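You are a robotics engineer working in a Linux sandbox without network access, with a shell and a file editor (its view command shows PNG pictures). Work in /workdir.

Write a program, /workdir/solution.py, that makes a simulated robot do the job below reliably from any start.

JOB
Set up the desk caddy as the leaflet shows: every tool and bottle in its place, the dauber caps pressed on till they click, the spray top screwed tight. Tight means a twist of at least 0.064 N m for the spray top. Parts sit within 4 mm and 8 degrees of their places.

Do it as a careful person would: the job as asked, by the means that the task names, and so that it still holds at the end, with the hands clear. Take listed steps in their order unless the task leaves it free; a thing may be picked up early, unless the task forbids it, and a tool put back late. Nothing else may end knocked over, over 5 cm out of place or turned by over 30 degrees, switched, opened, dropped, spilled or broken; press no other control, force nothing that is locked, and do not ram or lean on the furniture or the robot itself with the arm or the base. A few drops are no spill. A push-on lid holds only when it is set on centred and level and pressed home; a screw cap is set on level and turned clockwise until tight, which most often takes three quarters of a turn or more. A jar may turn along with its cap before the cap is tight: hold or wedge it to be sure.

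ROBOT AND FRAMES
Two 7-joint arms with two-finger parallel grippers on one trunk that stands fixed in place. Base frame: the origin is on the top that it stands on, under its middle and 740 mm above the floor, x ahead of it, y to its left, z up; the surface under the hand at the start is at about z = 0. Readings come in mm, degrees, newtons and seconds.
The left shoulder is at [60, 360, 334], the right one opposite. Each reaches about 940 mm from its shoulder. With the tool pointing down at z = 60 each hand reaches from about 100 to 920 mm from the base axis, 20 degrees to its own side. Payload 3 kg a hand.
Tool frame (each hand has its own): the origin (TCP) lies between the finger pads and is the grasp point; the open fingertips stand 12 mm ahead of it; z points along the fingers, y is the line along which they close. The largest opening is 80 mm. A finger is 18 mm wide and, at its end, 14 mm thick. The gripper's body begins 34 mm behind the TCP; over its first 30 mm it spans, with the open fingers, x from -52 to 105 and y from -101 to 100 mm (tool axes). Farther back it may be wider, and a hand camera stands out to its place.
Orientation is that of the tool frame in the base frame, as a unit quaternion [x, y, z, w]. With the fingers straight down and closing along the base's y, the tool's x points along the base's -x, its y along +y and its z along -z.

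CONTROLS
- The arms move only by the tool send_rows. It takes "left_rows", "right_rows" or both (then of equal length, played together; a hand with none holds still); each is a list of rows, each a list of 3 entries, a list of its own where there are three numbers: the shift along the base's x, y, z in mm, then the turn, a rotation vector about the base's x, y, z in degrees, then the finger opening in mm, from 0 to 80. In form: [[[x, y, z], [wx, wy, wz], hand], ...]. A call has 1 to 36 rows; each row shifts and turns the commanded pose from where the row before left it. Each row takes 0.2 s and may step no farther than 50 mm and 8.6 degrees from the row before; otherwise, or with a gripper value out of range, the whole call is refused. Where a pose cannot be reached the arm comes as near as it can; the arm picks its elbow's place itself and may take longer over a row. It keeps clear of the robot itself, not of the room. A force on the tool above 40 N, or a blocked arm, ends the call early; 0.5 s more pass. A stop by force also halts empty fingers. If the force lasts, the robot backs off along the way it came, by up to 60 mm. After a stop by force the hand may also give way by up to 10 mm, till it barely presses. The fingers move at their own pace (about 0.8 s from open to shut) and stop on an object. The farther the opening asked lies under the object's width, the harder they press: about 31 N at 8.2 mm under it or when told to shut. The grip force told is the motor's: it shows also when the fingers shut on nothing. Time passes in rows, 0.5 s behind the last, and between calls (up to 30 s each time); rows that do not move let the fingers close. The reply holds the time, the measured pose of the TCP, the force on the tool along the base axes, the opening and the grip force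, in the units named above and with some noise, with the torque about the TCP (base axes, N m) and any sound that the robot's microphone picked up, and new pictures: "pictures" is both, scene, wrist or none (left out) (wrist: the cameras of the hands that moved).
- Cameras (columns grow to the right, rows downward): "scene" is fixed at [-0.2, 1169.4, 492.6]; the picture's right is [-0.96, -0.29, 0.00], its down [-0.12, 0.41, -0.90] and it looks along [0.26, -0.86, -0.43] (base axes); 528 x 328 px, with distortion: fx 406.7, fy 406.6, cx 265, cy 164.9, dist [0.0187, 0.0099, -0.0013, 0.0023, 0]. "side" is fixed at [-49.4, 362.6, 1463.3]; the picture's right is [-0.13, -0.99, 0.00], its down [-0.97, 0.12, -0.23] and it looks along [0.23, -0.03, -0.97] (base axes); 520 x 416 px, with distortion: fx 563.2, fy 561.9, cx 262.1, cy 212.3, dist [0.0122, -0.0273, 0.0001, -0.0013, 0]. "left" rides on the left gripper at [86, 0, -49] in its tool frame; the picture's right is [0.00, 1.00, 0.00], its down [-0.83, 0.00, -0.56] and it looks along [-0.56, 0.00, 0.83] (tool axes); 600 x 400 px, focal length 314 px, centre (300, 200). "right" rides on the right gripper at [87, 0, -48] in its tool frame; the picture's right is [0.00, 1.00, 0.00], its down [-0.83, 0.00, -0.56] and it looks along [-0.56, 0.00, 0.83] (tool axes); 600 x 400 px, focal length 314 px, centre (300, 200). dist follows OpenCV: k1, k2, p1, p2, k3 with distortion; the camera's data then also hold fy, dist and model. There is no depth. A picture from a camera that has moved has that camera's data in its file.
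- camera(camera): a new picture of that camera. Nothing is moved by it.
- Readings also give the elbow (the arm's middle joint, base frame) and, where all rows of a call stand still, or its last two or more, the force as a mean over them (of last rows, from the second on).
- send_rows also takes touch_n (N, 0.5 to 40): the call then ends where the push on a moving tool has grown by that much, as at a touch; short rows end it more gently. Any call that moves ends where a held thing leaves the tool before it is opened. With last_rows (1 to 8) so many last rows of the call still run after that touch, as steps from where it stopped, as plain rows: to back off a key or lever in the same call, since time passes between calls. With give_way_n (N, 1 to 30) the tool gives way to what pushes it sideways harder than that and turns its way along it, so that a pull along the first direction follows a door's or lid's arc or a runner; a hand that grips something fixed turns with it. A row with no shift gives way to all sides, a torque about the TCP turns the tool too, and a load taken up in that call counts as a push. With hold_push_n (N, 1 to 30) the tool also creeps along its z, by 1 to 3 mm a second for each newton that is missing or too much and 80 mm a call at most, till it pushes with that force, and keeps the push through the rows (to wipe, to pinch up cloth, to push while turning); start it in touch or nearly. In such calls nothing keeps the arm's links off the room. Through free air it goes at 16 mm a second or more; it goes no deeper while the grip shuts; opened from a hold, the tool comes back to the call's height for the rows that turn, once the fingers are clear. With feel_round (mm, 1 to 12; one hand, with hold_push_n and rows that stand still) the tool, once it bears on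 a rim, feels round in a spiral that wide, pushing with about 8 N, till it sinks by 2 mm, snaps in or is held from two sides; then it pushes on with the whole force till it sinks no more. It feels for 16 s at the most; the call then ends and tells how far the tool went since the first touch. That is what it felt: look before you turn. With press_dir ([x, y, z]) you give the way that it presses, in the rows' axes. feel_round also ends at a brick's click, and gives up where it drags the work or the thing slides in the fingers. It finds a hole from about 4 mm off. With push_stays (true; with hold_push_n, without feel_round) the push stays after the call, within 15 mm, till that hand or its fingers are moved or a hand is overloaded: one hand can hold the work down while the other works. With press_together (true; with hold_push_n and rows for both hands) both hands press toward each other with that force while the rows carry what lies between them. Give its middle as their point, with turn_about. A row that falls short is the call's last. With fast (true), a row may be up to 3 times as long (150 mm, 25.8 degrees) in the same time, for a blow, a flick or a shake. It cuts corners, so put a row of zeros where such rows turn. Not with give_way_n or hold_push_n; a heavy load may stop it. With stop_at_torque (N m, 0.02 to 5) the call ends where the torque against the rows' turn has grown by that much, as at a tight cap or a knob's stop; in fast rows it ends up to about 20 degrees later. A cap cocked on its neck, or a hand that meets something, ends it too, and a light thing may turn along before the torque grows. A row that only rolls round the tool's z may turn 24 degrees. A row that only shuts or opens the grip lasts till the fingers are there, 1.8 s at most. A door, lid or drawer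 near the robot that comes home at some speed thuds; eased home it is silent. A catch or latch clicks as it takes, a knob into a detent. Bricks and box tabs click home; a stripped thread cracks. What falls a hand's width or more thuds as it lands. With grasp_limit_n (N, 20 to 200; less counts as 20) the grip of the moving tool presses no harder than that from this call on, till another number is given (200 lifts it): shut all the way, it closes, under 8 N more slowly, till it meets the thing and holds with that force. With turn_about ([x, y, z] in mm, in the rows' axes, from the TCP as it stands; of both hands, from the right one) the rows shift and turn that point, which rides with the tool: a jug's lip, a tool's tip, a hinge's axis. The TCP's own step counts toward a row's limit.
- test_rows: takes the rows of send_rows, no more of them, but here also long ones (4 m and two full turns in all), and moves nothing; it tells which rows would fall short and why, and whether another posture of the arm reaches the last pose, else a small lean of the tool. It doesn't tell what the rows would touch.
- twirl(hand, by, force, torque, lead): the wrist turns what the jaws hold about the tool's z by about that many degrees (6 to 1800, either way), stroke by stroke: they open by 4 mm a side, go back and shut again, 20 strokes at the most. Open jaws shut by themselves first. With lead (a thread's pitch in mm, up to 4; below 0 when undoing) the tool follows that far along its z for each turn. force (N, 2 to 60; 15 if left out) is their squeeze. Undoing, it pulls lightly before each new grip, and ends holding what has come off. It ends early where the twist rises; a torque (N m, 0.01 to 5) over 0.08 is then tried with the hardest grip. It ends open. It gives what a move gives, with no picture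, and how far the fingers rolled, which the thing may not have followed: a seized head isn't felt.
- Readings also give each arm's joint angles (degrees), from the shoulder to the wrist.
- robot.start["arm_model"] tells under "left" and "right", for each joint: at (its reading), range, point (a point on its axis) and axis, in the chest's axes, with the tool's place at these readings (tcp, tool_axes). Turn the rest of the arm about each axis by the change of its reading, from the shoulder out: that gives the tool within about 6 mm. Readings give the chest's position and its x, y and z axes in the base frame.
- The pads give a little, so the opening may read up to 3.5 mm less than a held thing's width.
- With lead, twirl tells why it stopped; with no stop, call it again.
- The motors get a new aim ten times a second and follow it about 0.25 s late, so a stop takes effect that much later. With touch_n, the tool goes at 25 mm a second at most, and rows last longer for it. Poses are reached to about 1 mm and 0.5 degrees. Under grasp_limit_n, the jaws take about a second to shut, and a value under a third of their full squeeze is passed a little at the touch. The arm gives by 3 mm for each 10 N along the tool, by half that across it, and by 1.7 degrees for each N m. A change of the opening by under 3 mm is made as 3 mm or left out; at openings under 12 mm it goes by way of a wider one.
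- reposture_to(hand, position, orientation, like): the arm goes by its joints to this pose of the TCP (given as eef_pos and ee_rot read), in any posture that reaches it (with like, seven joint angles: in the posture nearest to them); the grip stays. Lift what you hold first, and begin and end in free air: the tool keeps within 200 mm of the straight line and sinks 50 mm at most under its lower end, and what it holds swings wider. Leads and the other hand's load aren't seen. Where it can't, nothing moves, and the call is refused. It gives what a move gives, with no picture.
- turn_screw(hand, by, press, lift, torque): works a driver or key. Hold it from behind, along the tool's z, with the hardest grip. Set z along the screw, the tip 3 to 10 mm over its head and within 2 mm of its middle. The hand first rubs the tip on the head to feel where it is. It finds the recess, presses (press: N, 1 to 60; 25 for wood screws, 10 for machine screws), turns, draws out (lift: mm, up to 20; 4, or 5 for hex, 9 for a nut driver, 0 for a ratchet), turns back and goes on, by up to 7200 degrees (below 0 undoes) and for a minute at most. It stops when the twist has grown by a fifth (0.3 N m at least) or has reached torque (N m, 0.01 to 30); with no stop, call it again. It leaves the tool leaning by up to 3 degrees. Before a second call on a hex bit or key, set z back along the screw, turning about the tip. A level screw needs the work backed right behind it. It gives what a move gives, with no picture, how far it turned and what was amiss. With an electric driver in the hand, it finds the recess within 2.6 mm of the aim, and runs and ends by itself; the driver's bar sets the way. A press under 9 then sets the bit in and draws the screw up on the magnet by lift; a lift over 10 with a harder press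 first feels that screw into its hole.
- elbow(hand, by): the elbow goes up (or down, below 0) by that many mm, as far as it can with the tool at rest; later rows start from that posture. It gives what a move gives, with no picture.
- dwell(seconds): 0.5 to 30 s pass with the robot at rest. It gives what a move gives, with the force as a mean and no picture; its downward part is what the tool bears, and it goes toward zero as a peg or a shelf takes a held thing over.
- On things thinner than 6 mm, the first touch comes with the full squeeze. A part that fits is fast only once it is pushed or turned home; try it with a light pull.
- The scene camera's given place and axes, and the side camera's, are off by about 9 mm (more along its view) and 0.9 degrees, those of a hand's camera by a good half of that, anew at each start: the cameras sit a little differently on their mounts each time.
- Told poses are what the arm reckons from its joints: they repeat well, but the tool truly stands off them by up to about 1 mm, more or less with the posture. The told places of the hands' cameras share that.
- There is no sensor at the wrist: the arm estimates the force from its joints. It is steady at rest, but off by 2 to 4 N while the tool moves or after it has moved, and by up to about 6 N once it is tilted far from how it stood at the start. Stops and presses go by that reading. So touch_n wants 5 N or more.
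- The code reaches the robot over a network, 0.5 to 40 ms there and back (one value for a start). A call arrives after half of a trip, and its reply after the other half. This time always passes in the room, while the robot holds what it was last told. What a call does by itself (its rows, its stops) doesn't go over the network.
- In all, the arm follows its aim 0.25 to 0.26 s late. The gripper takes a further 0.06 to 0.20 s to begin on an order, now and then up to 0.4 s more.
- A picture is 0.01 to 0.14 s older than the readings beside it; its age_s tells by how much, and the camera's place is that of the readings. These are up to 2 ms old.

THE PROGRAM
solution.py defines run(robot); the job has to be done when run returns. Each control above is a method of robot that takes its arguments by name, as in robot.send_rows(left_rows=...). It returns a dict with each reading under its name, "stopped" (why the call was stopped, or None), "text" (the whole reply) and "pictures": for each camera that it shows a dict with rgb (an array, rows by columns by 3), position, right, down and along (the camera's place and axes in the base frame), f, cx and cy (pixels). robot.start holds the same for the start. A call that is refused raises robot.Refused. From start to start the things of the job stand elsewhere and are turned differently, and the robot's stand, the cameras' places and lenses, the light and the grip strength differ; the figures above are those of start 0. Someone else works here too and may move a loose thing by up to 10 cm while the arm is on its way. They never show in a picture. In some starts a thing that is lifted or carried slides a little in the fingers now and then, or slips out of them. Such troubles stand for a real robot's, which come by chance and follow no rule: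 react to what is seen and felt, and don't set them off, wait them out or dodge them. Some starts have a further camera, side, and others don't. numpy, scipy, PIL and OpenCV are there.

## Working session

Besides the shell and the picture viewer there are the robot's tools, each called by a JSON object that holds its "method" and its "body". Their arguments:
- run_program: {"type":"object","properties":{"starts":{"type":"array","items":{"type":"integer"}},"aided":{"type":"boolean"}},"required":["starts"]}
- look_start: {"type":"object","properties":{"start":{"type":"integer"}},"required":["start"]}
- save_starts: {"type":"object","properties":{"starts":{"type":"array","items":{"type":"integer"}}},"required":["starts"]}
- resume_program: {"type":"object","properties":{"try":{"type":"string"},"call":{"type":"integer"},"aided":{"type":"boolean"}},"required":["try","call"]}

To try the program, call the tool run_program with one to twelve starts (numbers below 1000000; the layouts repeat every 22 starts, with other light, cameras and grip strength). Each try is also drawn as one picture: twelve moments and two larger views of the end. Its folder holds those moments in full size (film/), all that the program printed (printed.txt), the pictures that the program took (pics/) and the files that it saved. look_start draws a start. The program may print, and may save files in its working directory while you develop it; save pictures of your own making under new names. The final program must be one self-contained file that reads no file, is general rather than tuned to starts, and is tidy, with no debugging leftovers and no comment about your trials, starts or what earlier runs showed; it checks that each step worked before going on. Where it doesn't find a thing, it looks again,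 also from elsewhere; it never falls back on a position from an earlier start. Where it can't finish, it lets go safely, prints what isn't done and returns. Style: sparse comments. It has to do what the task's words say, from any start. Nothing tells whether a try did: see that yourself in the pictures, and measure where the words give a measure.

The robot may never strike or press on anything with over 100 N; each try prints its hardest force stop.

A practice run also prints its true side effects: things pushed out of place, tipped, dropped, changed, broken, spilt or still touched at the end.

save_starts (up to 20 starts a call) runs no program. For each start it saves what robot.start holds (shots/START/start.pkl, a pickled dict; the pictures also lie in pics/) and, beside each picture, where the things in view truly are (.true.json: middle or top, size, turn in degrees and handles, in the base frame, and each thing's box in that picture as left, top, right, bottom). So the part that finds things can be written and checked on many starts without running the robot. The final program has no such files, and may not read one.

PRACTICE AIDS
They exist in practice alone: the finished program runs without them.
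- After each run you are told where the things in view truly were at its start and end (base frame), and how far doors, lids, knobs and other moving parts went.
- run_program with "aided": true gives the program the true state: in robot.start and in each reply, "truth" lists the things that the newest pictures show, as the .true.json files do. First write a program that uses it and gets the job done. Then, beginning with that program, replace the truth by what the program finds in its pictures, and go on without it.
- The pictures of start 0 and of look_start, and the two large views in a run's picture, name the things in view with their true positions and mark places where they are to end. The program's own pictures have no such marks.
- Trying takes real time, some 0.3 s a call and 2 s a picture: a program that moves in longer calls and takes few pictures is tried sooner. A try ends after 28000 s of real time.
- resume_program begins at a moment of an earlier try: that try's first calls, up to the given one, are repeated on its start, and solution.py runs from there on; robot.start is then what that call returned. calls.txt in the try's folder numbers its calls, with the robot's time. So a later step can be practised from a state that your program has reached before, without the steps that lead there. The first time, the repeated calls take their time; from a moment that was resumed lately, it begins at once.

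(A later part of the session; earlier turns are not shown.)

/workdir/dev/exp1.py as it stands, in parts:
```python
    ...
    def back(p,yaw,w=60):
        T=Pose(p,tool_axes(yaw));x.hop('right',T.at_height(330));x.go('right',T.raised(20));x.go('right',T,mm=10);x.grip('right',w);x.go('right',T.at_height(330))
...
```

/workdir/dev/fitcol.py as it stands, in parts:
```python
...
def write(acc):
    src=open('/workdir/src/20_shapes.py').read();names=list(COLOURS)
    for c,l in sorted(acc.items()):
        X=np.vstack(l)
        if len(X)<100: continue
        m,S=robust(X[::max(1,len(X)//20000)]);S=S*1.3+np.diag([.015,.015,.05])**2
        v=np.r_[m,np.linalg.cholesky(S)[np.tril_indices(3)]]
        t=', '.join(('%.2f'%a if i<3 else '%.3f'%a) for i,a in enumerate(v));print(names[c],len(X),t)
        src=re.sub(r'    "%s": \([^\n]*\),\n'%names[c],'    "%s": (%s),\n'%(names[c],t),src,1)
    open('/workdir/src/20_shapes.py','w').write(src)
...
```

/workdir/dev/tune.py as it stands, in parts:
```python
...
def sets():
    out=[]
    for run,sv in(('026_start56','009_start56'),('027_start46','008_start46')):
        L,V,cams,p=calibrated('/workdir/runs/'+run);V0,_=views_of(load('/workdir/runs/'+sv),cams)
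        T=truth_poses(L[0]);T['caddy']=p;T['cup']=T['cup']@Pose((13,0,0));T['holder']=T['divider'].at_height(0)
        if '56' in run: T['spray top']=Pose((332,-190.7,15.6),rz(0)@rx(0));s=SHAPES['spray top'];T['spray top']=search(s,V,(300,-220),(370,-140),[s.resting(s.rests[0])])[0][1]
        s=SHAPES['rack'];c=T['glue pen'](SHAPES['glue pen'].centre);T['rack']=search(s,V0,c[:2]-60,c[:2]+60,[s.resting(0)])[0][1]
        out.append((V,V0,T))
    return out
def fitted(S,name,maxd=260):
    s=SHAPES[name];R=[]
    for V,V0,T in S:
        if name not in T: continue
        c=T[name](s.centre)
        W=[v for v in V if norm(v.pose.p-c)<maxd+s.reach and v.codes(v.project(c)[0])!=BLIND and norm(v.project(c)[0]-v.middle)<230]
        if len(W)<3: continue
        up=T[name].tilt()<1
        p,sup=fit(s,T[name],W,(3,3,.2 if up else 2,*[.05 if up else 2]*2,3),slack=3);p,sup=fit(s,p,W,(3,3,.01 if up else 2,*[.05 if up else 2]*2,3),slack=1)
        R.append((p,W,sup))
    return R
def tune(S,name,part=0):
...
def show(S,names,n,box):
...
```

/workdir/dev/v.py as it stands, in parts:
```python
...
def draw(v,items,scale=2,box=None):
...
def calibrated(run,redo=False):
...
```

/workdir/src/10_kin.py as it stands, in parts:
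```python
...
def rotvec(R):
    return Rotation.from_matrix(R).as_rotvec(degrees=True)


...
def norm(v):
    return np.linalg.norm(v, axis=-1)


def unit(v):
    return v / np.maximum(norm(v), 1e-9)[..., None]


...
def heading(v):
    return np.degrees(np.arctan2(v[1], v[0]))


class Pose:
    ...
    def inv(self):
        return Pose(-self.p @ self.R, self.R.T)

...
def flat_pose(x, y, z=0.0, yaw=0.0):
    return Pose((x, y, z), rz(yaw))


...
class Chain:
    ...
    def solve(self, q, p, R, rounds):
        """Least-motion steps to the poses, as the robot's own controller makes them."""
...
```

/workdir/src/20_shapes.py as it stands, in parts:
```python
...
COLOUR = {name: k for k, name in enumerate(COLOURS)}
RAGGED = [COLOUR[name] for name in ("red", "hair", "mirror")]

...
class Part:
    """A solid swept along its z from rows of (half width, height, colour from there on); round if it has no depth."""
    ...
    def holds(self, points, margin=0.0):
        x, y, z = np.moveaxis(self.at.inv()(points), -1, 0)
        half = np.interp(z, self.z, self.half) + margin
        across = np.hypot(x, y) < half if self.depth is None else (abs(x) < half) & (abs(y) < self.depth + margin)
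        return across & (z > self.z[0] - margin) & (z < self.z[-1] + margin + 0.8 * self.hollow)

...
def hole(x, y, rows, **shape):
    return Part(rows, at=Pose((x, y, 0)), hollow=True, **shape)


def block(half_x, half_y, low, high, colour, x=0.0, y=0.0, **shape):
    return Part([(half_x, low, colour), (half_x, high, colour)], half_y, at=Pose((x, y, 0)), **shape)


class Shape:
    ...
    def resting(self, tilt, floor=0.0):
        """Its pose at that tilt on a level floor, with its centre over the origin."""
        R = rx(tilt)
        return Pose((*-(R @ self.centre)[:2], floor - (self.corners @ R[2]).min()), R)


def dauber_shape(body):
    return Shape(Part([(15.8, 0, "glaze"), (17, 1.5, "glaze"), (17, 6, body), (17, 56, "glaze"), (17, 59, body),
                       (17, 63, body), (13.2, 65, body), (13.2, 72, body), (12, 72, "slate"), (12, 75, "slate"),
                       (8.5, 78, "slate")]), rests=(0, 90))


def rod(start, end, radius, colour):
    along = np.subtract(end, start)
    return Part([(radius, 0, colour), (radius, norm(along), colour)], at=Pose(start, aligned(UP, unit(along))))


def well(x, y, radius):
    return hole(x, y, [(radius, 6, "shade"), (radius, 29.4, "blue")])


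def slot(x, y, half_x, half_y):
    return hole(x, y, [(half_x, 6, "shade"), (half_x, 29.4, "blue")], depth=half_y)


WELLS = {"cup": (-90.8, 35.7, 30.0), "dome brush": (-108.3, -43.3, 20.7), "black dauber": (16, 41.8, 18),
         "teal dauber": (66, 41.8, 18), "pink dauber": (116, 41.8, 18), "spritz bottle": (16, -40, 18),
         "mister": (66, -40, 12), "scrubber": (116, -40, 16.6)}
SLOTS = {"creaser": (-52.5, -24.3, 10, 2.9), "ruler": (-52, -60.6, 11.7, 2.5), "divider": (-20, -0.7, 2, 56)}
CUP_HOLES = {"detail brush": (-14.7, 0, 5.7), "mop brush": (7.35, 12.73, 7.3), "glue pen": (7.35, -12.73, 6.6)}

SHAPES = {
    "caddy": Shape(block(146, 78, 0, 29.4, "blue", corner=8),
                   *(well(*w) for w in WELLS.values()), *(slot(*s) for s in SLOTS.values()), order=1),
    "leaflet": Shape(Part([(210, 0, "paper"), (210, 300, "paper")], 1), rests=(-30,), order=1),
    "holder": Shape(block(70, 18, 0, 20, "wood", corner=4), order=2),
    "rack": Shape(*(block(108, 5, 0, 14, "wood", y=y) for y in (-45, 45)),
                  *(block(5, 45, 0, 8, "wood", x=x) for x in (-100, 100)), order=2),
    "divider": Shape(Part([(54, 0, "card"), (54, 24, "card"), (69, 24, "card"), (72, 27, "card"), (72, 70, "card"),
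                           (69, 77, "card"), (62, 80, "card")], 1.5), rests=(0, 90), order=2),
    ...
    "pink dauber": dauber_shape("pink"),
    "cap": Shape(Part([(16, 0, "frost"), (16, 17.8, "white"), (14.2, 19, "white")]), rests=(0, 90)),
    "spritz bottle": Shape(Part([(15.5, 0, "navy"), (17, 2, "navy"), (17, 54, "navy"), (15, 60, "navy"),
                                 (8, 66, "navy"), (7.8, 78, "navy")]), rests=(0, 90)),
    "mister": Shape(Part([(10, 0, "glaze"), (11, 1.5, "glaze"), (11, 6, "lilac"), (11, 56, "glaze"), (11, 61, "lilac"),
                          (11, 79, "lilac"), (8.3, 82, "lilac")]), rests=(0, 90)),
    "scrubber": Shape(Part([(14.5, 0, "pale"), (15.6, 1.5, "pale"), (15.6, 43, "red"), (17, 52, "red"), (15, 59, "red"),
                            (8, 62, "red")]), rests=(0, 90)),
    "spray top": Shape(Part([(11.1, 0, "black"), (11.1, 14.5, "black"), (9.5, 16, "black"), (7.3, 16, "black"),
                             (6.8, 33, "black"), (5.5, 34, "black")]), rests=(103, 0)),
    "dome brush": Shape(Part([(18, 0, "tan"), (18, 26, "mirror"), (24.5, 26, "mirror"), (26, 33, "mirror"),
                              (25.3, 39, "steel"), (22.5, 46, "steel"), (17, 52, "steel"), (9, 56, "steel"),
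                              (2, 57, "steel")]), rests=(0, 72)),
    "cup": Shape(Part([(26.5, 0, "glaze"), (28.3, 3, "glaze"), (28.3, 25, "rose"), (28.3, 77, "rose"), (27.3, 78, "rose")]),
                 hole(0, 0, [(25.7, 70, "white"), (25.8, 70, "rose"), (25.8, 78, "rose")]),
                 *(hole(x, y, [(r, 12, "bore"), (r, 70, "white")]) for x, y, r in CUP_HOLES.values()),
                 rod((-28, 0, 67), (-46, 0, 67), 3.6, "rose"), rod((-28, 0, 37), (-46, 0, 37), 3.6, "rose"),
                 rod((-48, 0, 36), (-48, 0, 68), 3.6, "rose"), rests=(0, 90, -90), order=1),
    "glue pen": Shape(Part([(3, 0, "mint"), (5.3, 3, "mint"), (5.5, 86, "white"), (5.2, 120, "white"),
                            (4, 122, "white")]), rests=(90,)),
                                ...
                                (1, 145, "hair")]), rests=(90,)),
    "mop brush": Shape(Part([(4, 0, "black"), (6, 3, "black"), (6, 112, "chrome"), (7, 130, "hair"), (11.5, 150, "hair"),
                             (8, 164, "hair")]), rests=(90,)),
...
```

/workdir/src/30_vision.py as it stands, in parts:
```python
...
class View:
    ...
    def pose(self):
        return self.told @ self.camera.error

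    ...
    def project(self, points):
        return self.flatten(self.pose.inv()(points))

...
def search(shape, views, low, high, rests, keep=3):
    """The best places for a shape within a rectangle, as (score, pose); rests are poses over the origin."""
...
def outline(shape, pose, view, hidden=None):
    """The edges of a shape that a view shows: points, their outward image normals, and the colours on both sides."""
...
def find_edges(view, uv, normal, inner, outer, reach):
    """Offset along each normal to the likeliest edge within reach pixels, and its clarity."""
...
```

View /workdir/view/a.png

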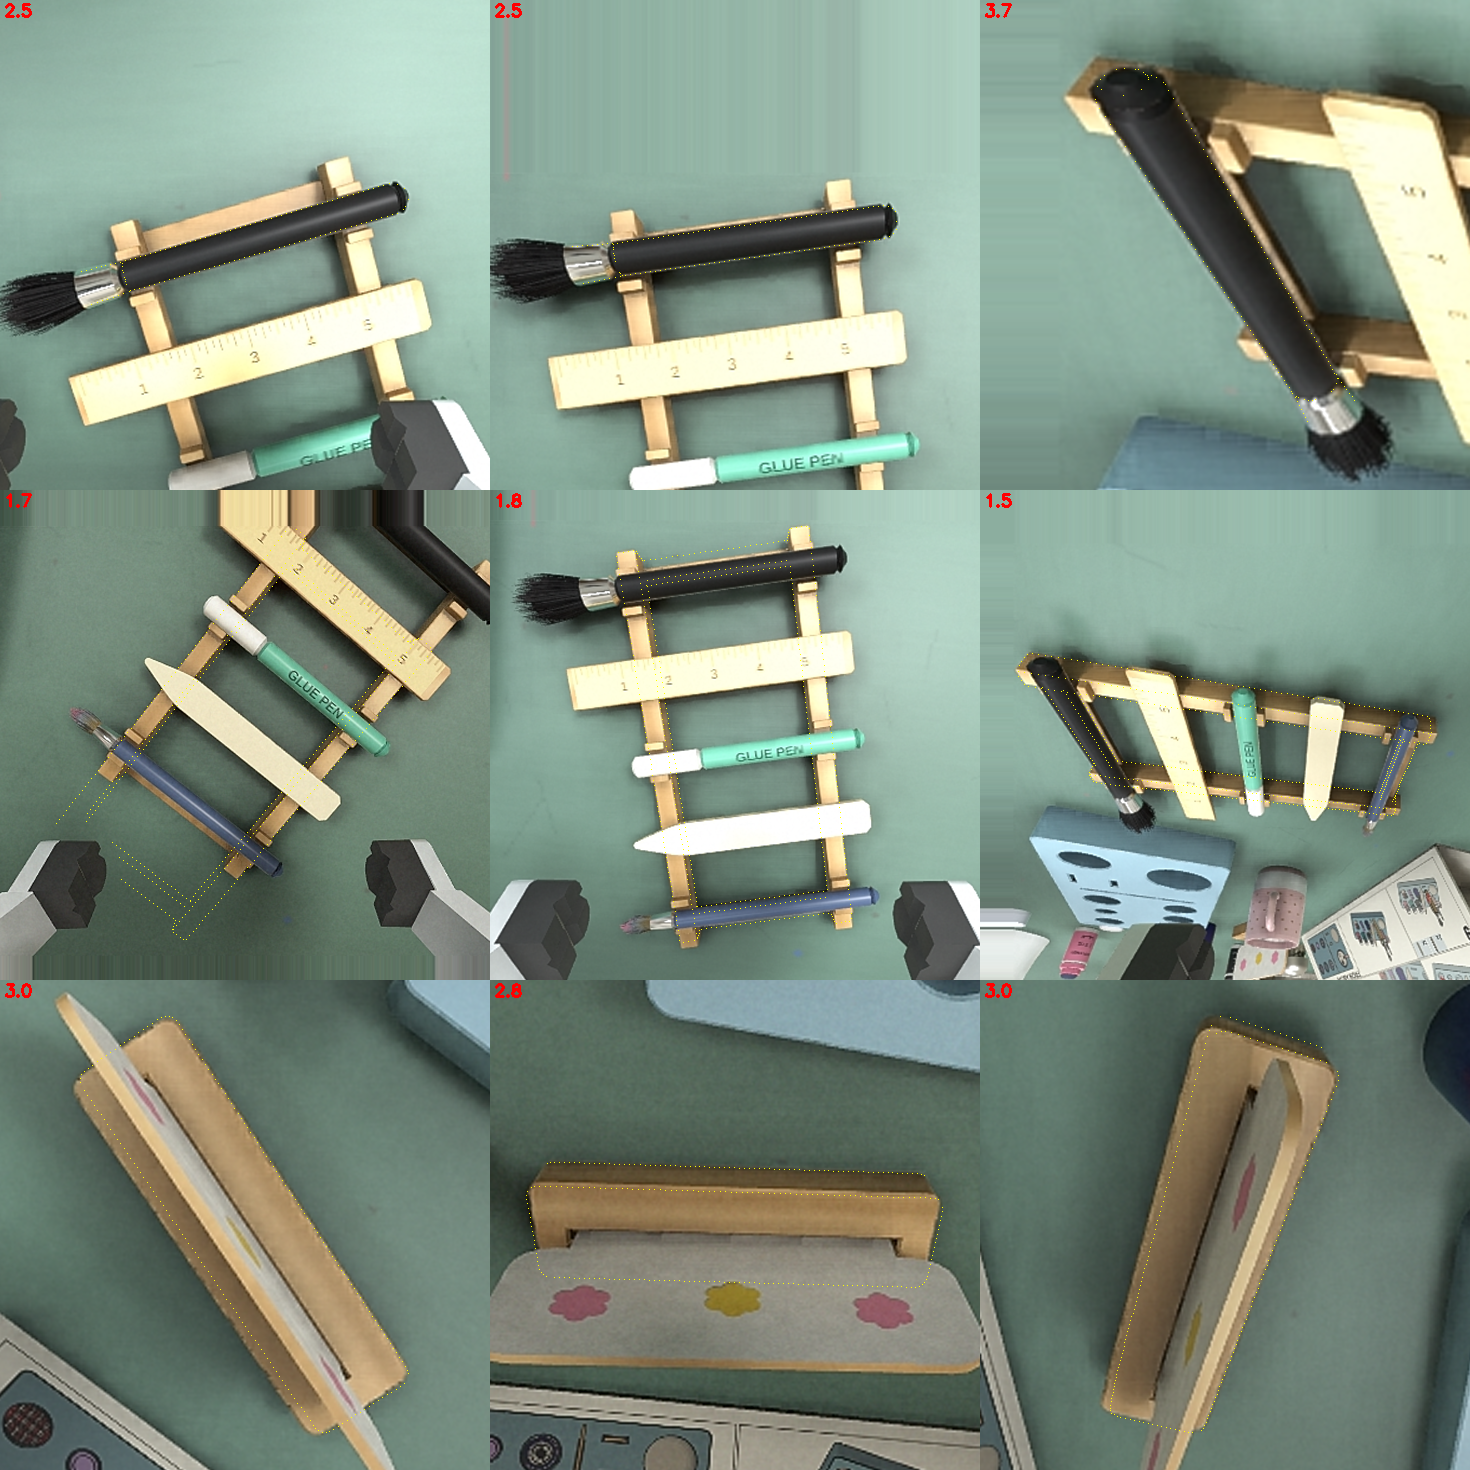

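```bash
cd /workdir; python - <<'E'
s=open('src/20_shapes.py').read()
def rep(a,b):
    global s
    assert a in s,a
    s=s.replace(a,b)
rep('''[(15.8, 0, "glaze"), (17, 1.5, "glaze"), (17, 6, body), (17, 56, "glaze"), (17, 59, body),
                       (17, 63, body), (13.2, 65, body), (13.2, 72, body), (12, 72, "slate"), (12, 75, "slate"),
                       (8.5, 78, "slate")]''','''[(15, 0, "glaze"), (17, 2, "glaze"), (17, 8, body), (17, 53.6, "glaze"), (17, 57, body),
                       (17, 63, body), (13.2, 65, body), (13.2, 71.5, body), (12, 72, "slate"), (11.5, 74, "slate"),
                       (8.4, 78, "slate")]''')
rep('(16, 17.8, "white")','(16.1, 17.6, "white")')
rep('''(15.5, 0, "navy"), (17, 2, "navy"), (17, 54, "navy"), (15, 60, "navy"),
                                 (8, 66, "navy"), (7.8, 78, "navy")''','''(14.8, 0, "navy"), (16.8, 2, "navy"), (16.8, 54, "navy"), (15.2, 60.8, "navy"),
                                 (7.2, 67, "navy"), (7.1, 78.7, "navy")''')
rep('(10, 0, "glaze"), (11, 1.5, "glaze"), (11, 6, "lilac")','(9.3, 0, "glaze"), (11, 2, "glaze"), (11, 8, "lilac")')
rep('(14.5, 0, "pale"), (15.6, 1.5, "pale")','(13.8, 0, "pale"), (15.6, 2, "pale")')
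rep('(11.1, 0, "black"), (11.1, 14.5, "black")','(11.2, 0, "black"), (11.2, 14.6, "black")')
rep('(6.8, 33, "black"), (5.5, 34, "black")]), rests=(103, 0)','(6.7, 33, "black"), (5.5, 34, "black")]), rests=(105, 0)')
rep('block(70, 18, 0, 20, "wood", corner=4)','block(68.5, 19.5, 0, 20, "wood", corner=4)')
rep('''*(block(5, 45, 0, 8, "wood", x=x) for x in (-100, 100)), order=2)''','''*(block(5, 45, 0, 6, "wood", x=x) for x in (-93, 93)),
                  *(block(2, 6, 14, 20, "wood", x + dx, y) for x in (-90, 0, 90) for dx in (-12, 12) for y in (-45, 45)),
                  order=2)''')
open('src/20_shapes.py','w').write(s)
s=open('dev/tune.py').read()
rep("maxd=260","maxd=300");rep("len(W)<3","len(W)<2");rep("<230]","<260]")
rep("c=T['glue pen'](SHAPES['glue pen'].centre);T['rack']=search(s,V0,c[:2]-60,c[:2]+60,[s.resting(0)])[0][1]","c=T['glue pen']((0,0,67));T['rack']=flat_pose(*c[:2],0,heading(T['glue pen'].R[:,0]))")
open('dev/tune.py','w').write(s)
E
python dev/tune.py "dome brush" cup divider "glue pen" "detail brush" "mop brush" ruler creaser holder; python - <<'E'
import sys; sys.path.insert(0,'/workdir/dev')
from tune import *
S=sets();R=fitted(S,'rack')
for n in('mop brush','ruler','glue pen','creaser','detail brush'):
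    for (r,_,_),(p,_,_) in zip(R,fitted(S,n)): q=r.inv()@p;print(n,q.p,q.R[:,2],q.R[:,0])
for (r,_,_),(p,_,_) in zip(fitted(S,'holder'),fitted(S,'divider')): q=r.inv()@p;print(q.p,rotvec(q.R))
show(S,['cup','rack','dome brush'],3,490)
E
```

```text
   dome brush [ 559.65 -195.41    0.04] 0.0 3 0.8
dome brush (17.8,0.2?) (18.2?,26.0?) (24.5?,26.0?) (26.0?,33.0?) (25.5?,39.1?) (22.8?,46.2?) (17.0?,51.9?) (9.0?,56.0?) (2.0?,57.0?)
   cup [437.5  167.99  -0.41] 0.0 6 0.73
   cup [482.95 217.36  -0.38] 0.0 6 0.78
cup (26.6?,-0.1?) (28.8,4.1?) (29.6,26.8) (28.1,76.9) (27.4?,78.1)
   divider [465.3  -47.99   4.25] 0.0 12 0.66
   divider [458.08  19.2    3.96] 0.0 9 0.63
divider (54.4?,0.0?) (55.1,24.3) (68.8?,25.3?) (71.9,27.2?) (72.0,70.0?) (68.7,76.8?) (62.0?,80.0?)
   glue pen [345.45 456.78  19.45] 89.6 7 0.8
   glue pen [365.26 514.22  18.99] 89.8 3 0.84
glue pen (2.9?,0.1?) (5.7,3.1?) (5.6,85.9) (5.6,120.0?) (3.8?,122.1)
   detail brush [431.19 476.25  19.37] 90.4 7 0.91
   detail brush [443.82 473.83  19.86] 90.5 3 0.81
detail brush (3.2?,-0.1?) (4.8,2.8?) (4.7,110.0) (3.7,130.0?) (1.0?,145.0?)
   mop brush [258.23 433.26  19.88] 90.0 4 0.89
   mop brush [282.93 551.75  18.75] 89.7 2 0.88
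mop brush (4.0?,-0.1?) (6.2,2.7?) (6.0,112.7) (6.4,130.0?) (11.5?,150.0?) (8.0?,164.0?)
   ruler [301.84 445.16  15.01] 90.1 5 0.83
   ruler [324.55 533.54  14.12] 89.9 3 0.84
ruler (9.0?,0.0?) (10.8,2.0?) (10.9,148.1?) (9.3?,150.3?)
   creaser [387.04 467.34  16.75] 90.0 6 0.86
   creaser [404.37 495.54  15.36] 89.9 3 0.98
creaser (6.6?,0.4?) (8.9,2.5?) (9.0,100.3?) (5.9,115.8?) (1.3,129.8?)
   holder [464.98 -48.45  -0.19] 0.0 13 0.67
   holder [458.17  18.22  -0.48] 0.0 11 0.6
holder (68.4,-0.1?) (68.9,19.4)
mop brush [ 91.05 -64.47  20.34] [ 0.  1. -0.] [ 1.   -0.    0.01]
mop brush [ 91.29 -63.56  18.98] [-0.    1.    0.01] [1. 0. 0.]
ruler [ 45.84 -64.96  15.47] [ 0.  1. -0.] [ 1.   -0.   -0.02]
ruler [ 45.87 -64.98  14.38] [-0.  1.  0.] [1.   0.   0.03]
glue pen [  0.71 -65.17  19.91] [0.   1.   0.01] [ 1.   -0.   -0.01]
glue pen [  0.82 -65.    19.26] [-0.  1.  0.] [ 1.  0. -0.]
creaser [-42.2  -64.88  17.21] [ 0.  1. -0.] [ 1.   -0.   -0.03]
creaser [-42.53 -64.91  15.63] [0. 1. 0.] [ 1.   -0.    0.01]
detail brush [-87.16 -62.34  19.84] [-0.    1.   -0.01] [ 1.  0. -0.]
detail brush [-87.47 -62.24  20.15] [ 0.    1.   -0.01] [ 1. -0. -0.]
[-0.54  0.16  4.43] [ 0.01 -0.01 -0.03]
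[-0.99  0.04  4.44] [-0.02  0.   -0.02]
```

View /workdir/view/a.png

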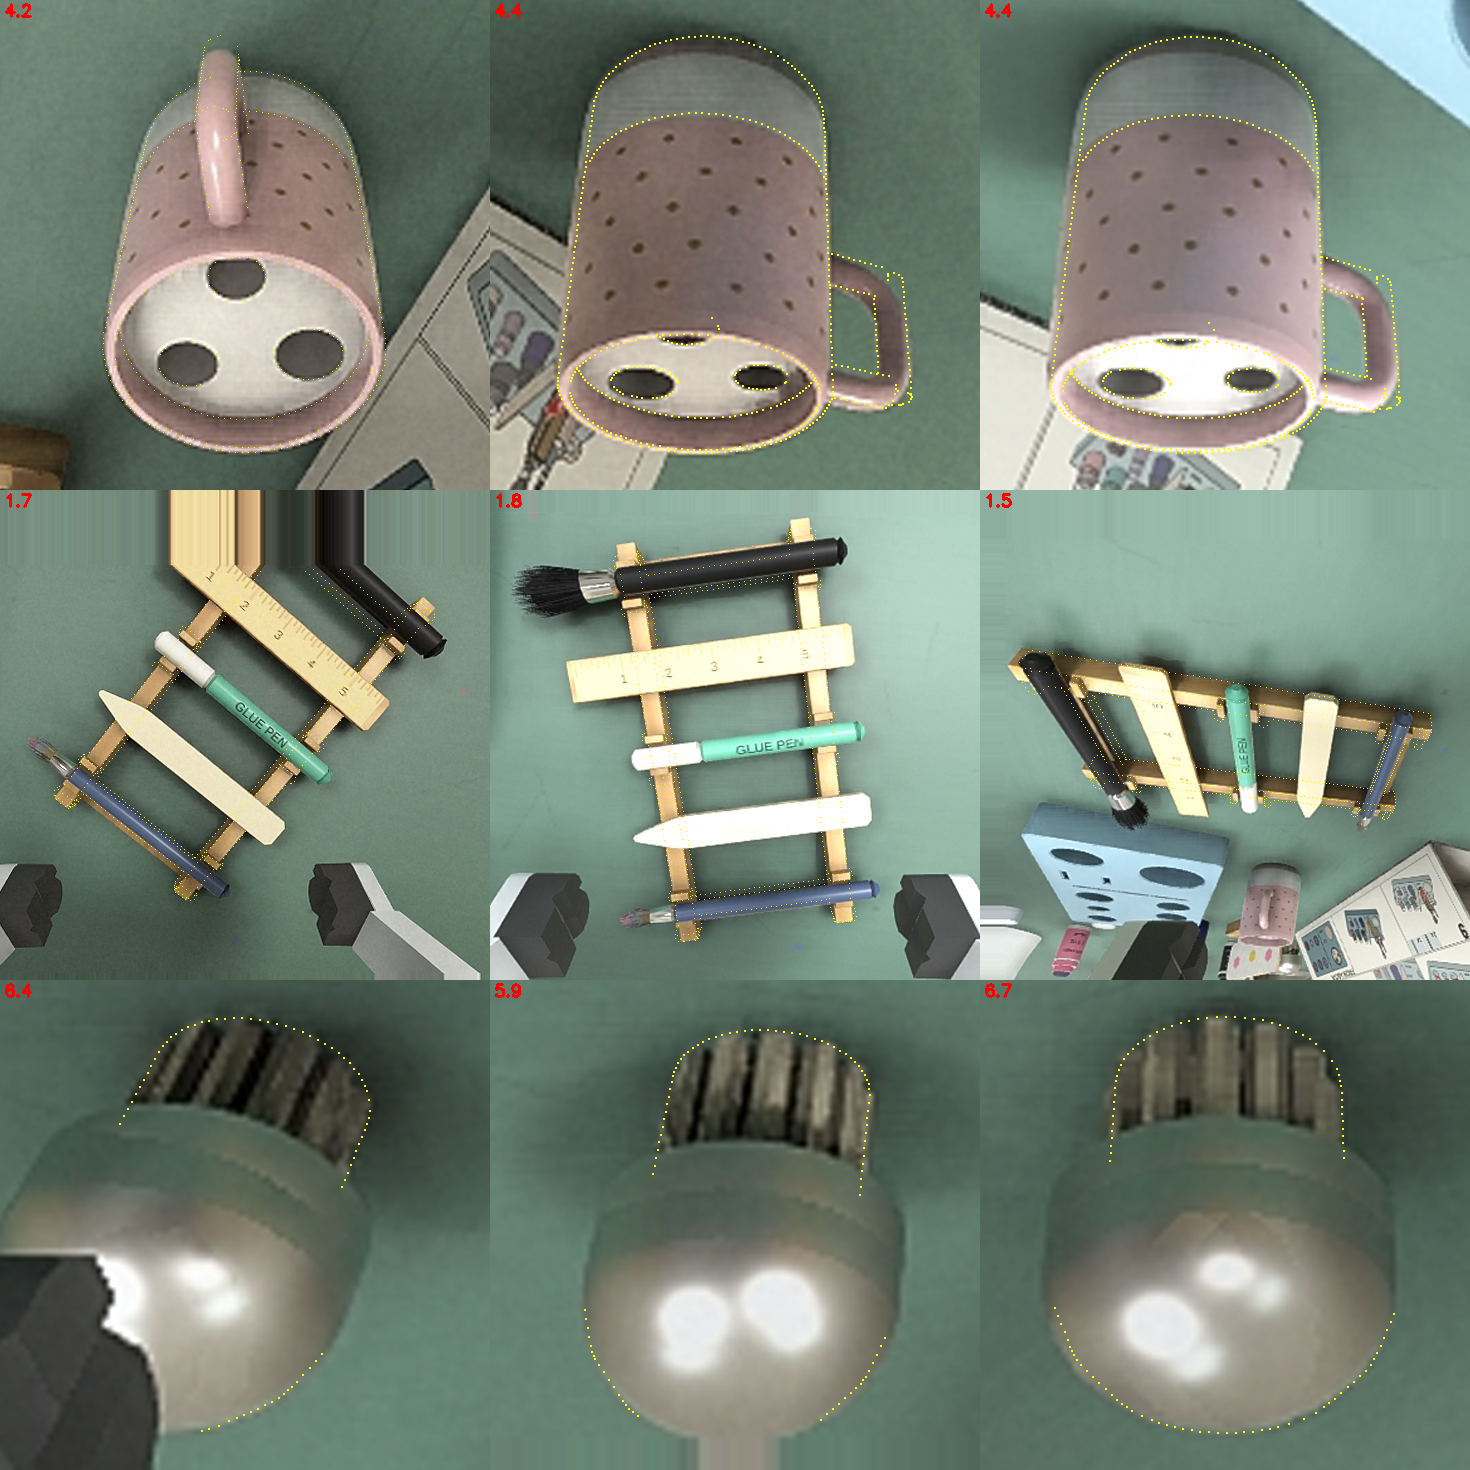

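```bash
cd /workdir; python - <<'E'
s=open('src/20_shapes.py').read()
def rep(a,b):
    global s
    assert a in s,a
    s=s.replace(a,b)
rep('("red", "hair", "mirror")','("red", "hair")')
rep('''(18, 0, "tan"), (18, 26, "mirror"), (24.5, 26, "mirror"), (26, 33, "mirror"),''','''(17.8, 0, "tan"), (18, 23, "mirror"), (22, 23, "mirror"), (26, 29, "mirror"),''')
rep('(25.3, 39, "steel"), (22.5, 46, "steel")','(25.6, 39, "steel"), (22.8, 46, "steel")')
rep('''Part([(26.5, 0, "glaze"), (28.3, 3, "glaze"), (28.3, 25, "rose"), (28.3, 77, "rose"), (27.3, 78, "rose")]),''','''Part([(26, 0, "rose"), (28.5, 3, "rose"), (29.2, 7, "glaze"), (29.2, 26.5, "rose"),
                       (29.2, 70, "rose"), (28.2, 77, "rose"), (27.4, 78, "rose")]),''')
rep('''rod((-28, 0, 67), (-46, 0, 67), 3.6, "rose"), rod((-28, 0, 37), (-46, 0, 37), 3.6, "rose"),
                 rod((-48, 0, 36), (-48, 0, 68), 3.6, "rose")''','''*(rod(a, b, 3.6, "rose") for a, b in zip(HANDLE, HANDLE[1:]))''')
rep('SHAPES = {','HANDLE = [(-28, 0, 67), (-43, 0, 67), (-49, 0, 61), (-49, 0, 44), (-43, 0, 38), (-28, 0, 37)]\n\nSHAPES = {')
rep('(54, 0, "card"), (54, 24, "card"), (69, 24, "card")','(54.8, 0, "card"), (54.8, 25, "card"), (69, 25, "card")')
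rep('(3, 0, "mint"), (5.3, 3, "mint"), (5.5, 86, "white"), (5.2, 120, "white")','(3, 0, "mint"), (5.6, 3, "mint"), (5.6, 86, "white"), (5.6, 120, "white")')
rep('(6, 112, "chrome"), (7, 130','(6, 112.7, "chrome"), (6.5, 130')
rep('for x in (-90, 0, 90)','for x in (-88, 0, 90)')
open('src/20_shapes.py','w').write(s)
E
python dev/tune.py "dome brush" cup; cat > dev/tune_caddy.py <<'E'
import sys; sys.path.insert(0,'/workdir/dev')
from tune import *
def holes(s,data,label):
    out={}
    for p,W in data:
      for v in W:
        q,_=fit(s,p,[v],(.7,.7,.7,.1,.1,.2),slack=1)
        P,n,i,o=outline(s,q,v);uv,d=v.project(P)
        if len(P)<10: continue
        off,cl=find_edges(v,uv,n,i,o,3.5);Lp=q.inv()(P)
        g=np.c_[n*v.f,-(n*(uv-v.middle)).sum(1)]/d[:,None]@v.pose.R.T@q.R
        for k,pt in enumerate(s.parts):
            l=pt.at.inv()(Lp);top=abs(l[:,2]-pt.z[-1])<.3
            if pt.depth is None: ok=top&(abs(norm(l[:,:2])-pt.half[-1])<.3);e1=unit(l*[1,1,0]);e2=0*e1
            else:
                sx=abs(abs(l[:,0])-pt.half[-1])<.15;sy=abs(abs(l[:,1])-pt.depth)<.15;ok=top&((sx&(abs(l[:,1])<pt.depth))|(sy&(abs(l[:,0])<pt.half[-1])))
                e1=np.sign(l)*[1,0,0]*sx[:,None];e2=np.sign(l)*[0,1,0]*sy[:,None]
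            out.setdefault(k,[]).append(np.c_[g[:,:2],(g*e1).sum(1),(g*e2).sum(1),g[:,2],off,cl][ok])
    for k,l in out.items():
        M=np.vstack(l);A,b,w=M[:,:5],M[:,5],M[:,6];x=np.zeros(5);pt=s.parts[k]
        if len(M)<20 or (not pt.hollow and k): continue
        for sc in(3,2,1.5,1.5):
            h=w/(1+((b-A@x)/sc)**2)**2;x=np.linalg.solve(A.T@(h[:,None]*A)+np.eye(5),A.T@(h*b))
        print(label,k,pt.at.p[:2]+x[:2],'%.2f %.2f z %.1f'%(pt.half[-1]+x[2],(pt.depth or 0)+x[3],pt.z[-1]+x[4]),'mad %.2f'%np.median(abs(b-A@x)))
S=sets();s=SHAPES['caddy']
holes(s,[(p,[v for v in W if norm(v.pose.p-p.p)<280]) for p,W,_ in fitted(S,'caddy')],'near')
D=[]
for run in SURV[1:7]:
    L,V,cams,p=calibrated(run);D.append((p,[v for v in V if norm(v.pose.p-p.p)<300]))
holes(s,D,'surv')
holes(SHAPES['cup'],[(p,W) for p,W,_ in fitted(S,'cup')],'cup')
v=sorted(fitted(S,'caddy')[0][1],key=lambda v:norm(v.pose.p-S[0][2]['caddy']((-60,0,30))))[0];p=fit(s,S[0][2]['caddy'],[v],(.7,.7,.7,.1,.1,.2),slack=1)[0]
im=draw(v,[(s,p)],5);c=(v.project(p((-62,0,30)))[0]*5).astype(int);cv2.imwrite('view/a.png',cv2.getRectSubPix(im,(1400,1100),tuple(c+.5)))
E
python dev/tune_caddy.py
```

```text
   dome brush [ 559.24 -194.95    0.08] 0.0 3 0.66
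dome brush (17.7,0.5?) (18.3?,23.0?) (22.4?,22.8?) (26.2,28.8?) (25.1,40.5) (23.0?,46.2?) (17.1?,52.1?) (9.0?,56.0?) (2.0?,57.0?)
   cup [437.79 167.76  -0.52] 0.0 6 0.84
   cup [483.1  217.22  -0.44] 0.0 6 0.86
cup (26.2?,-0.2?) (28.3,2.9?) (29.3,7.8) (29.6,26.8) (28.7,69.8?) (27.7,77.4?) (27.5,78.0)
near 0 [ 0.   -0.02] 145.81 77.88 z 29.7 mad 0.14
near 1 [-90.92  35.87] 29.96 0.00 z 29.3 mad 0.27
near 2 [-108.43  -43.57] 20.64 0.00 z 29.4 mad 0.42
near 3 [16.02 41.93] 17.94 0.00 z 29.1 mad 0.14
near 4 [66.01 41.87] 17.91 0.00 z 29.2 mad 0.17
near 5 [115.87  41.84] 17.87 0.00 z 29.3 mad 0.15
near 6 [ 16.07 -40.04] 17.97 0.00 z 29.1 mad 0.18
near 7 [ 66.01 -40.08] 11.86 0.00 z 29.3 mad 0.12
near 8 [115.9  -40.03] 16.40 0.00 z 29.2 mad 0.19
near 9 [-52.63 -24.19] 10.40 2.85 z 29.5 mad 0.16
near 10 [-51.91 -60.44] 11.71 2.23 z 29.8 mad 0.81
near 11 [-19.96  -0.85] 1.80 56.09 z 29.4 mad 0.18
surv 0 [ 0.04 -0.02] 145.94 77.92 z 29.6 mad 0.11
surv 1 [-90.87  35.84] 29.96 0.00 z 29.0 mad 0.18
surv 2 [-107.67  -43.01] 20.04 0.00 z 29.3 mad 0.26
surv 3 [16.06 41.92] 17.92 0.00 z 28.9 mad 0.17
surv 4 [66.08 41.87] 17.92 0.00 z 29.0 mad 0.16
surv 5 [115.96  41.85] 17.87 0.00 z 29.2 mad 0.16
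surv 6 [ 16.08 -40.05] 18.04 0.00 z 28.7 mad 0.20
surv 7 [ 66.01 -40.  ] 11.90 0.00 z 29.1 mad 0.17
surv 8 [115.99 -40.02] 16.47 0.00 z 28.9 mad 0.18
surv 9 [-51.97 -24.19] 9.33 2.73 z 29.2 mad 0.23
surv 10 [-51.89 -60.12] 11.61 1.78 z 29.1 mad 0.19
surv 11 [-20.    -0.37] 1.62 55.53 z 29.1 mad 0.16
cup 0 [-0.07 -0.05] 27.30 0.00 z 78.4 mad 0.11
cup 1 [0.17 0.05] 25.69 0.00 z 77.9 mad 0.29
cup 2 [-14.97  -0.03] 5.59 0.00 z 70.2 mad 0.14
cup 3 [ 7.58 13.13] 7.13 0.00 z 70.1 mad 0.14
cup 4 [  7.64 -13.04] 6.36 0.00 z 70.1 mad 0.19
```

View /workdir/view/a.png

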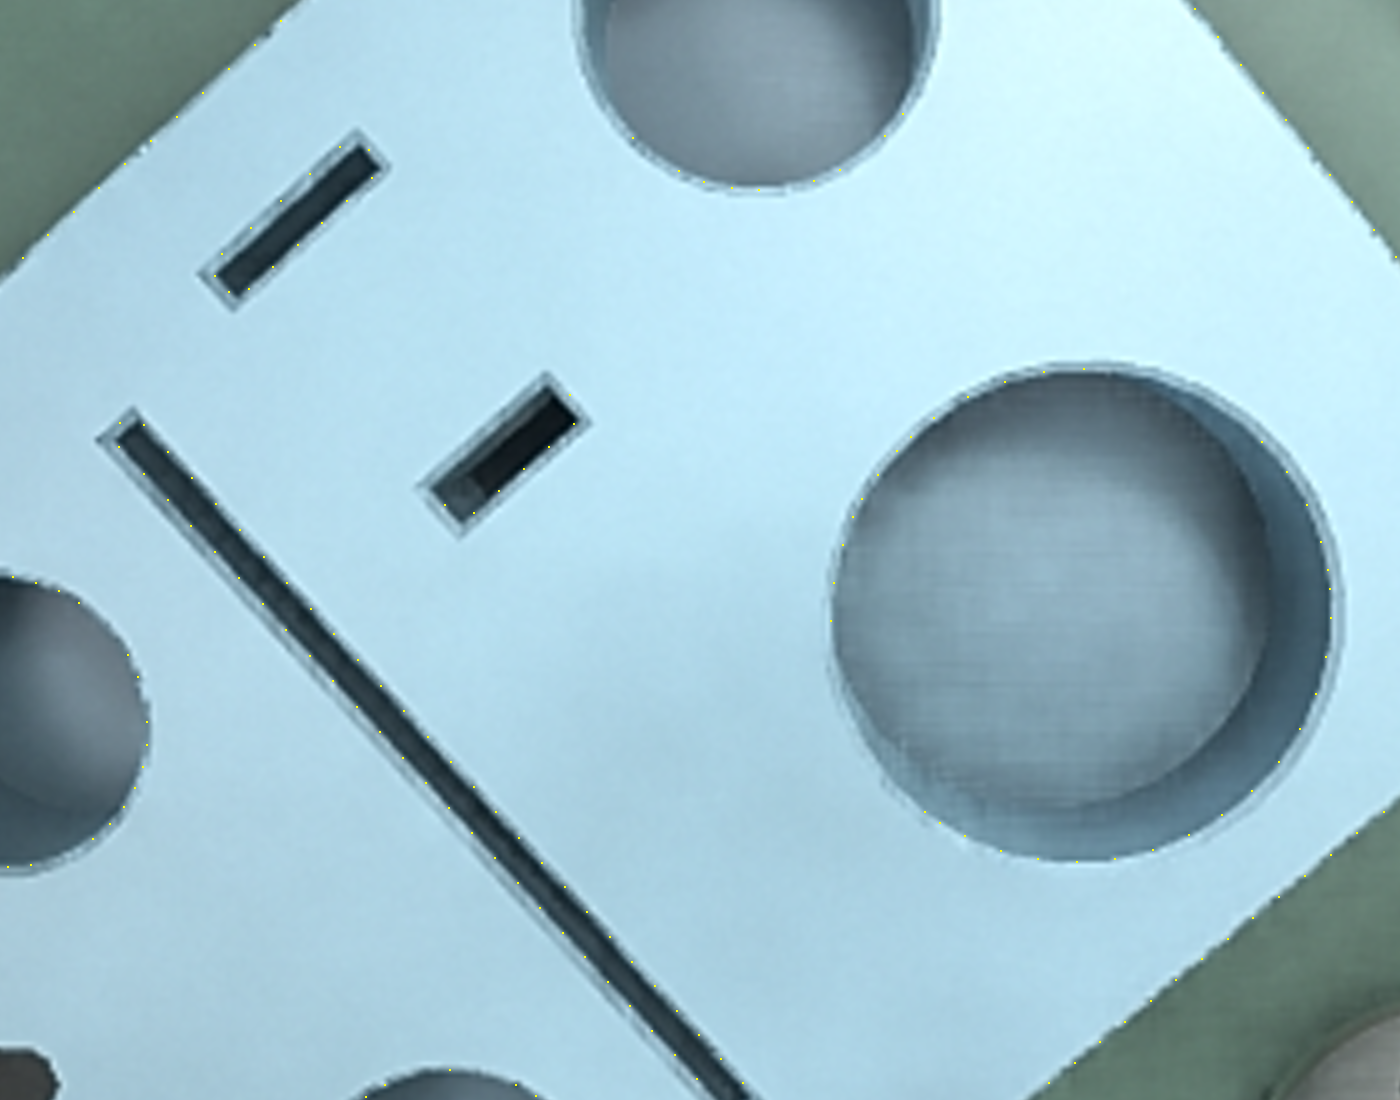

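```bash
cd /workdir; python - <<'E'
s=open('src/20_shapes.py').read()
def rep(a,b):
    global s
    assert a in s,a
    s=s.replace(a,b)
a=s.index('def well');b=s.index('HANDLE =')
s=s[:a]+'''def well(x, y, radius):
    return hole(x, y, [(radius, FLOOR, "shade"), (radius, 29, "blue")])


def slot(x, y, half_x, half_y):
    return hole(x, y, [(half_x, FLOOR, "shade"), (half_x, 29, "blue")], depth=half_y)


# The leaflet's plan of the caddy: x runs towards the bottles, y to the back.
FLOOR = 6.0
WELLS = {"black dauber": (16, 42, 17.9), "teal dauber": (66, 42, 17.9), "pink dauber": (116, 42, 17.9),
         "spritz bottle": (16, -40, 17.9), "mister": (66, -40, 11.9), "scrubber": (116, -40, 16.4),
         "dome brush": (-107, -42, 19.3), "cup": (-91, 36, 29.9)}
SLOTS = {"divider": (-20, 0, 1.7, 55.2), "ruler": (-52, -60, 11.4, 1.8), "creaser": (-52, -24, 9.3, 2.8)}
CUP_HOLES = {"glue pen": (7.55, -13.05, 6.4), "detail brush": (-15.05, 0, 5.6), "mop brush": (7.55, 13.05, 7.1)}
'''+s[b:]
rep('block(146, 78, 0, 29.4, "blue", corner=8)','block(145.9, 77.9, 0, 29.7, "blue", corner=8)')
rep('(22, 23, "mirror"), (26, 29','(22.3, 23, "mirror"), (26.1, 29');rep('(25.6, 39, "steel")','(25.3, 40, "steel")')
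rep('(29.2, 7, "glaze"), (29.2, 26.5, "rose")','(29.3, 7.5, "glaze"), (29.4, 26.7, "rose")');rep('(29.2, 70, "rose"), (28.2, 77, "rose"), (27.4, 78, "rose")','(28.7, 70, "rose"), (27.5, 78.3, "rose")');rep('(25.8, 78, "rose")','(25.8, 78.2, "rose")')
rep("0.8 * self.hollow","1.1 * self.hollow")
open('src/20_shapes.py','w').write(s)
E
python dev/tune_caddy.py
```

```text
near 0 [-0.05  0.02] 145.83 77.80 z 29.8 mad 0.15
near 1 [16.01 42.01] 17.96 0.00 z 28.9 mad 0.13
near 2 [66.06 41.95] 17.93 0.00 z 29.1 mad 0.13
near 3 [115.93  41.93] 17.87 0.00 z 29.2 mad 0.13
near 4 [ 16.08 -39.99] 18.00 0.00 z 28.8 mad 0.16
near 5 [ 66.09 -40.01] 11.87 0.00 z 29.1 mad 0.12
near 6 [116.03 -39.96] 16.42 0.00 z 29.0 mad 0.13
near 7 [-107.96  -42.95] 19.94 0.00 z 29.0 mad 0.14
near 8 [-91.06  36.01] 29.99 0.00 z 29.1 mad 0.17
near 9 [-20.    -0.12] 1.80 55.32 z 29.0 mad 0.15
near 10 [-51.88 -60.02] 11.52 1.87 z 29.2 mad 0.15
near 11 [-51.9  -24.07] 9.46 2.86 z 29.2 mad 0.16
surv 0 [0.02 0.02] 145.90 77.89 z 29.7 mad 0.11
surv 1 [16.06 41.94] 17.91 0.00 z 29.0 mad 0.15
surv 2 [66.08 41.91] 17.91 0.00 z 29.0 mad 0.16
surv 3 [115.97  41.92] 17.89 0.00 z 29.1 mad 0.14
surv 4 [ 16.04 -39.98] 18.02 0.00 z 28.7 mad 0.18
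surv 5 [ 66.06 -39.96] 11.88 0.00 z 29.1 mad 0.17
surv 6 [116.02 -39.99] 16.46 0.00 z 28.8 mad 0.18
surv 7 [-107.68  -42.9 ] 19.99 0.00 z 29.3 mad 0.22
surv 8 [-90.91  35.9 ] 29.95 0.00 z 29.0 mad 0.16
surv 9 [-20.02  -0.26] 1.59 55.46 z 29.1 mad 0.16
surv 10 [-52.   -60.07] 11.40 1.76 z 29.0 mad 0.17
surv 11 [-52.   -24.13] 9.31 2.66 z 29.2 mad 0.19
cup 0 [ 0.02 -0.02] 27.49 0.00 z 78.3 mad 0.11
cup 1 [0.12 0.04] 25.66 0.00 z 78.0 mad 0.27
cup 2 [  7.59 -13.08] 6.36 0.00 z 70.2 mad 0.16
cup 3 [-15.01  -0.05] 5.60 0.00 z 70.3 mad 0.20
cup 4 [ 7.58 13.11] 7.15 0.00 z 70.2 mad 0.13
```

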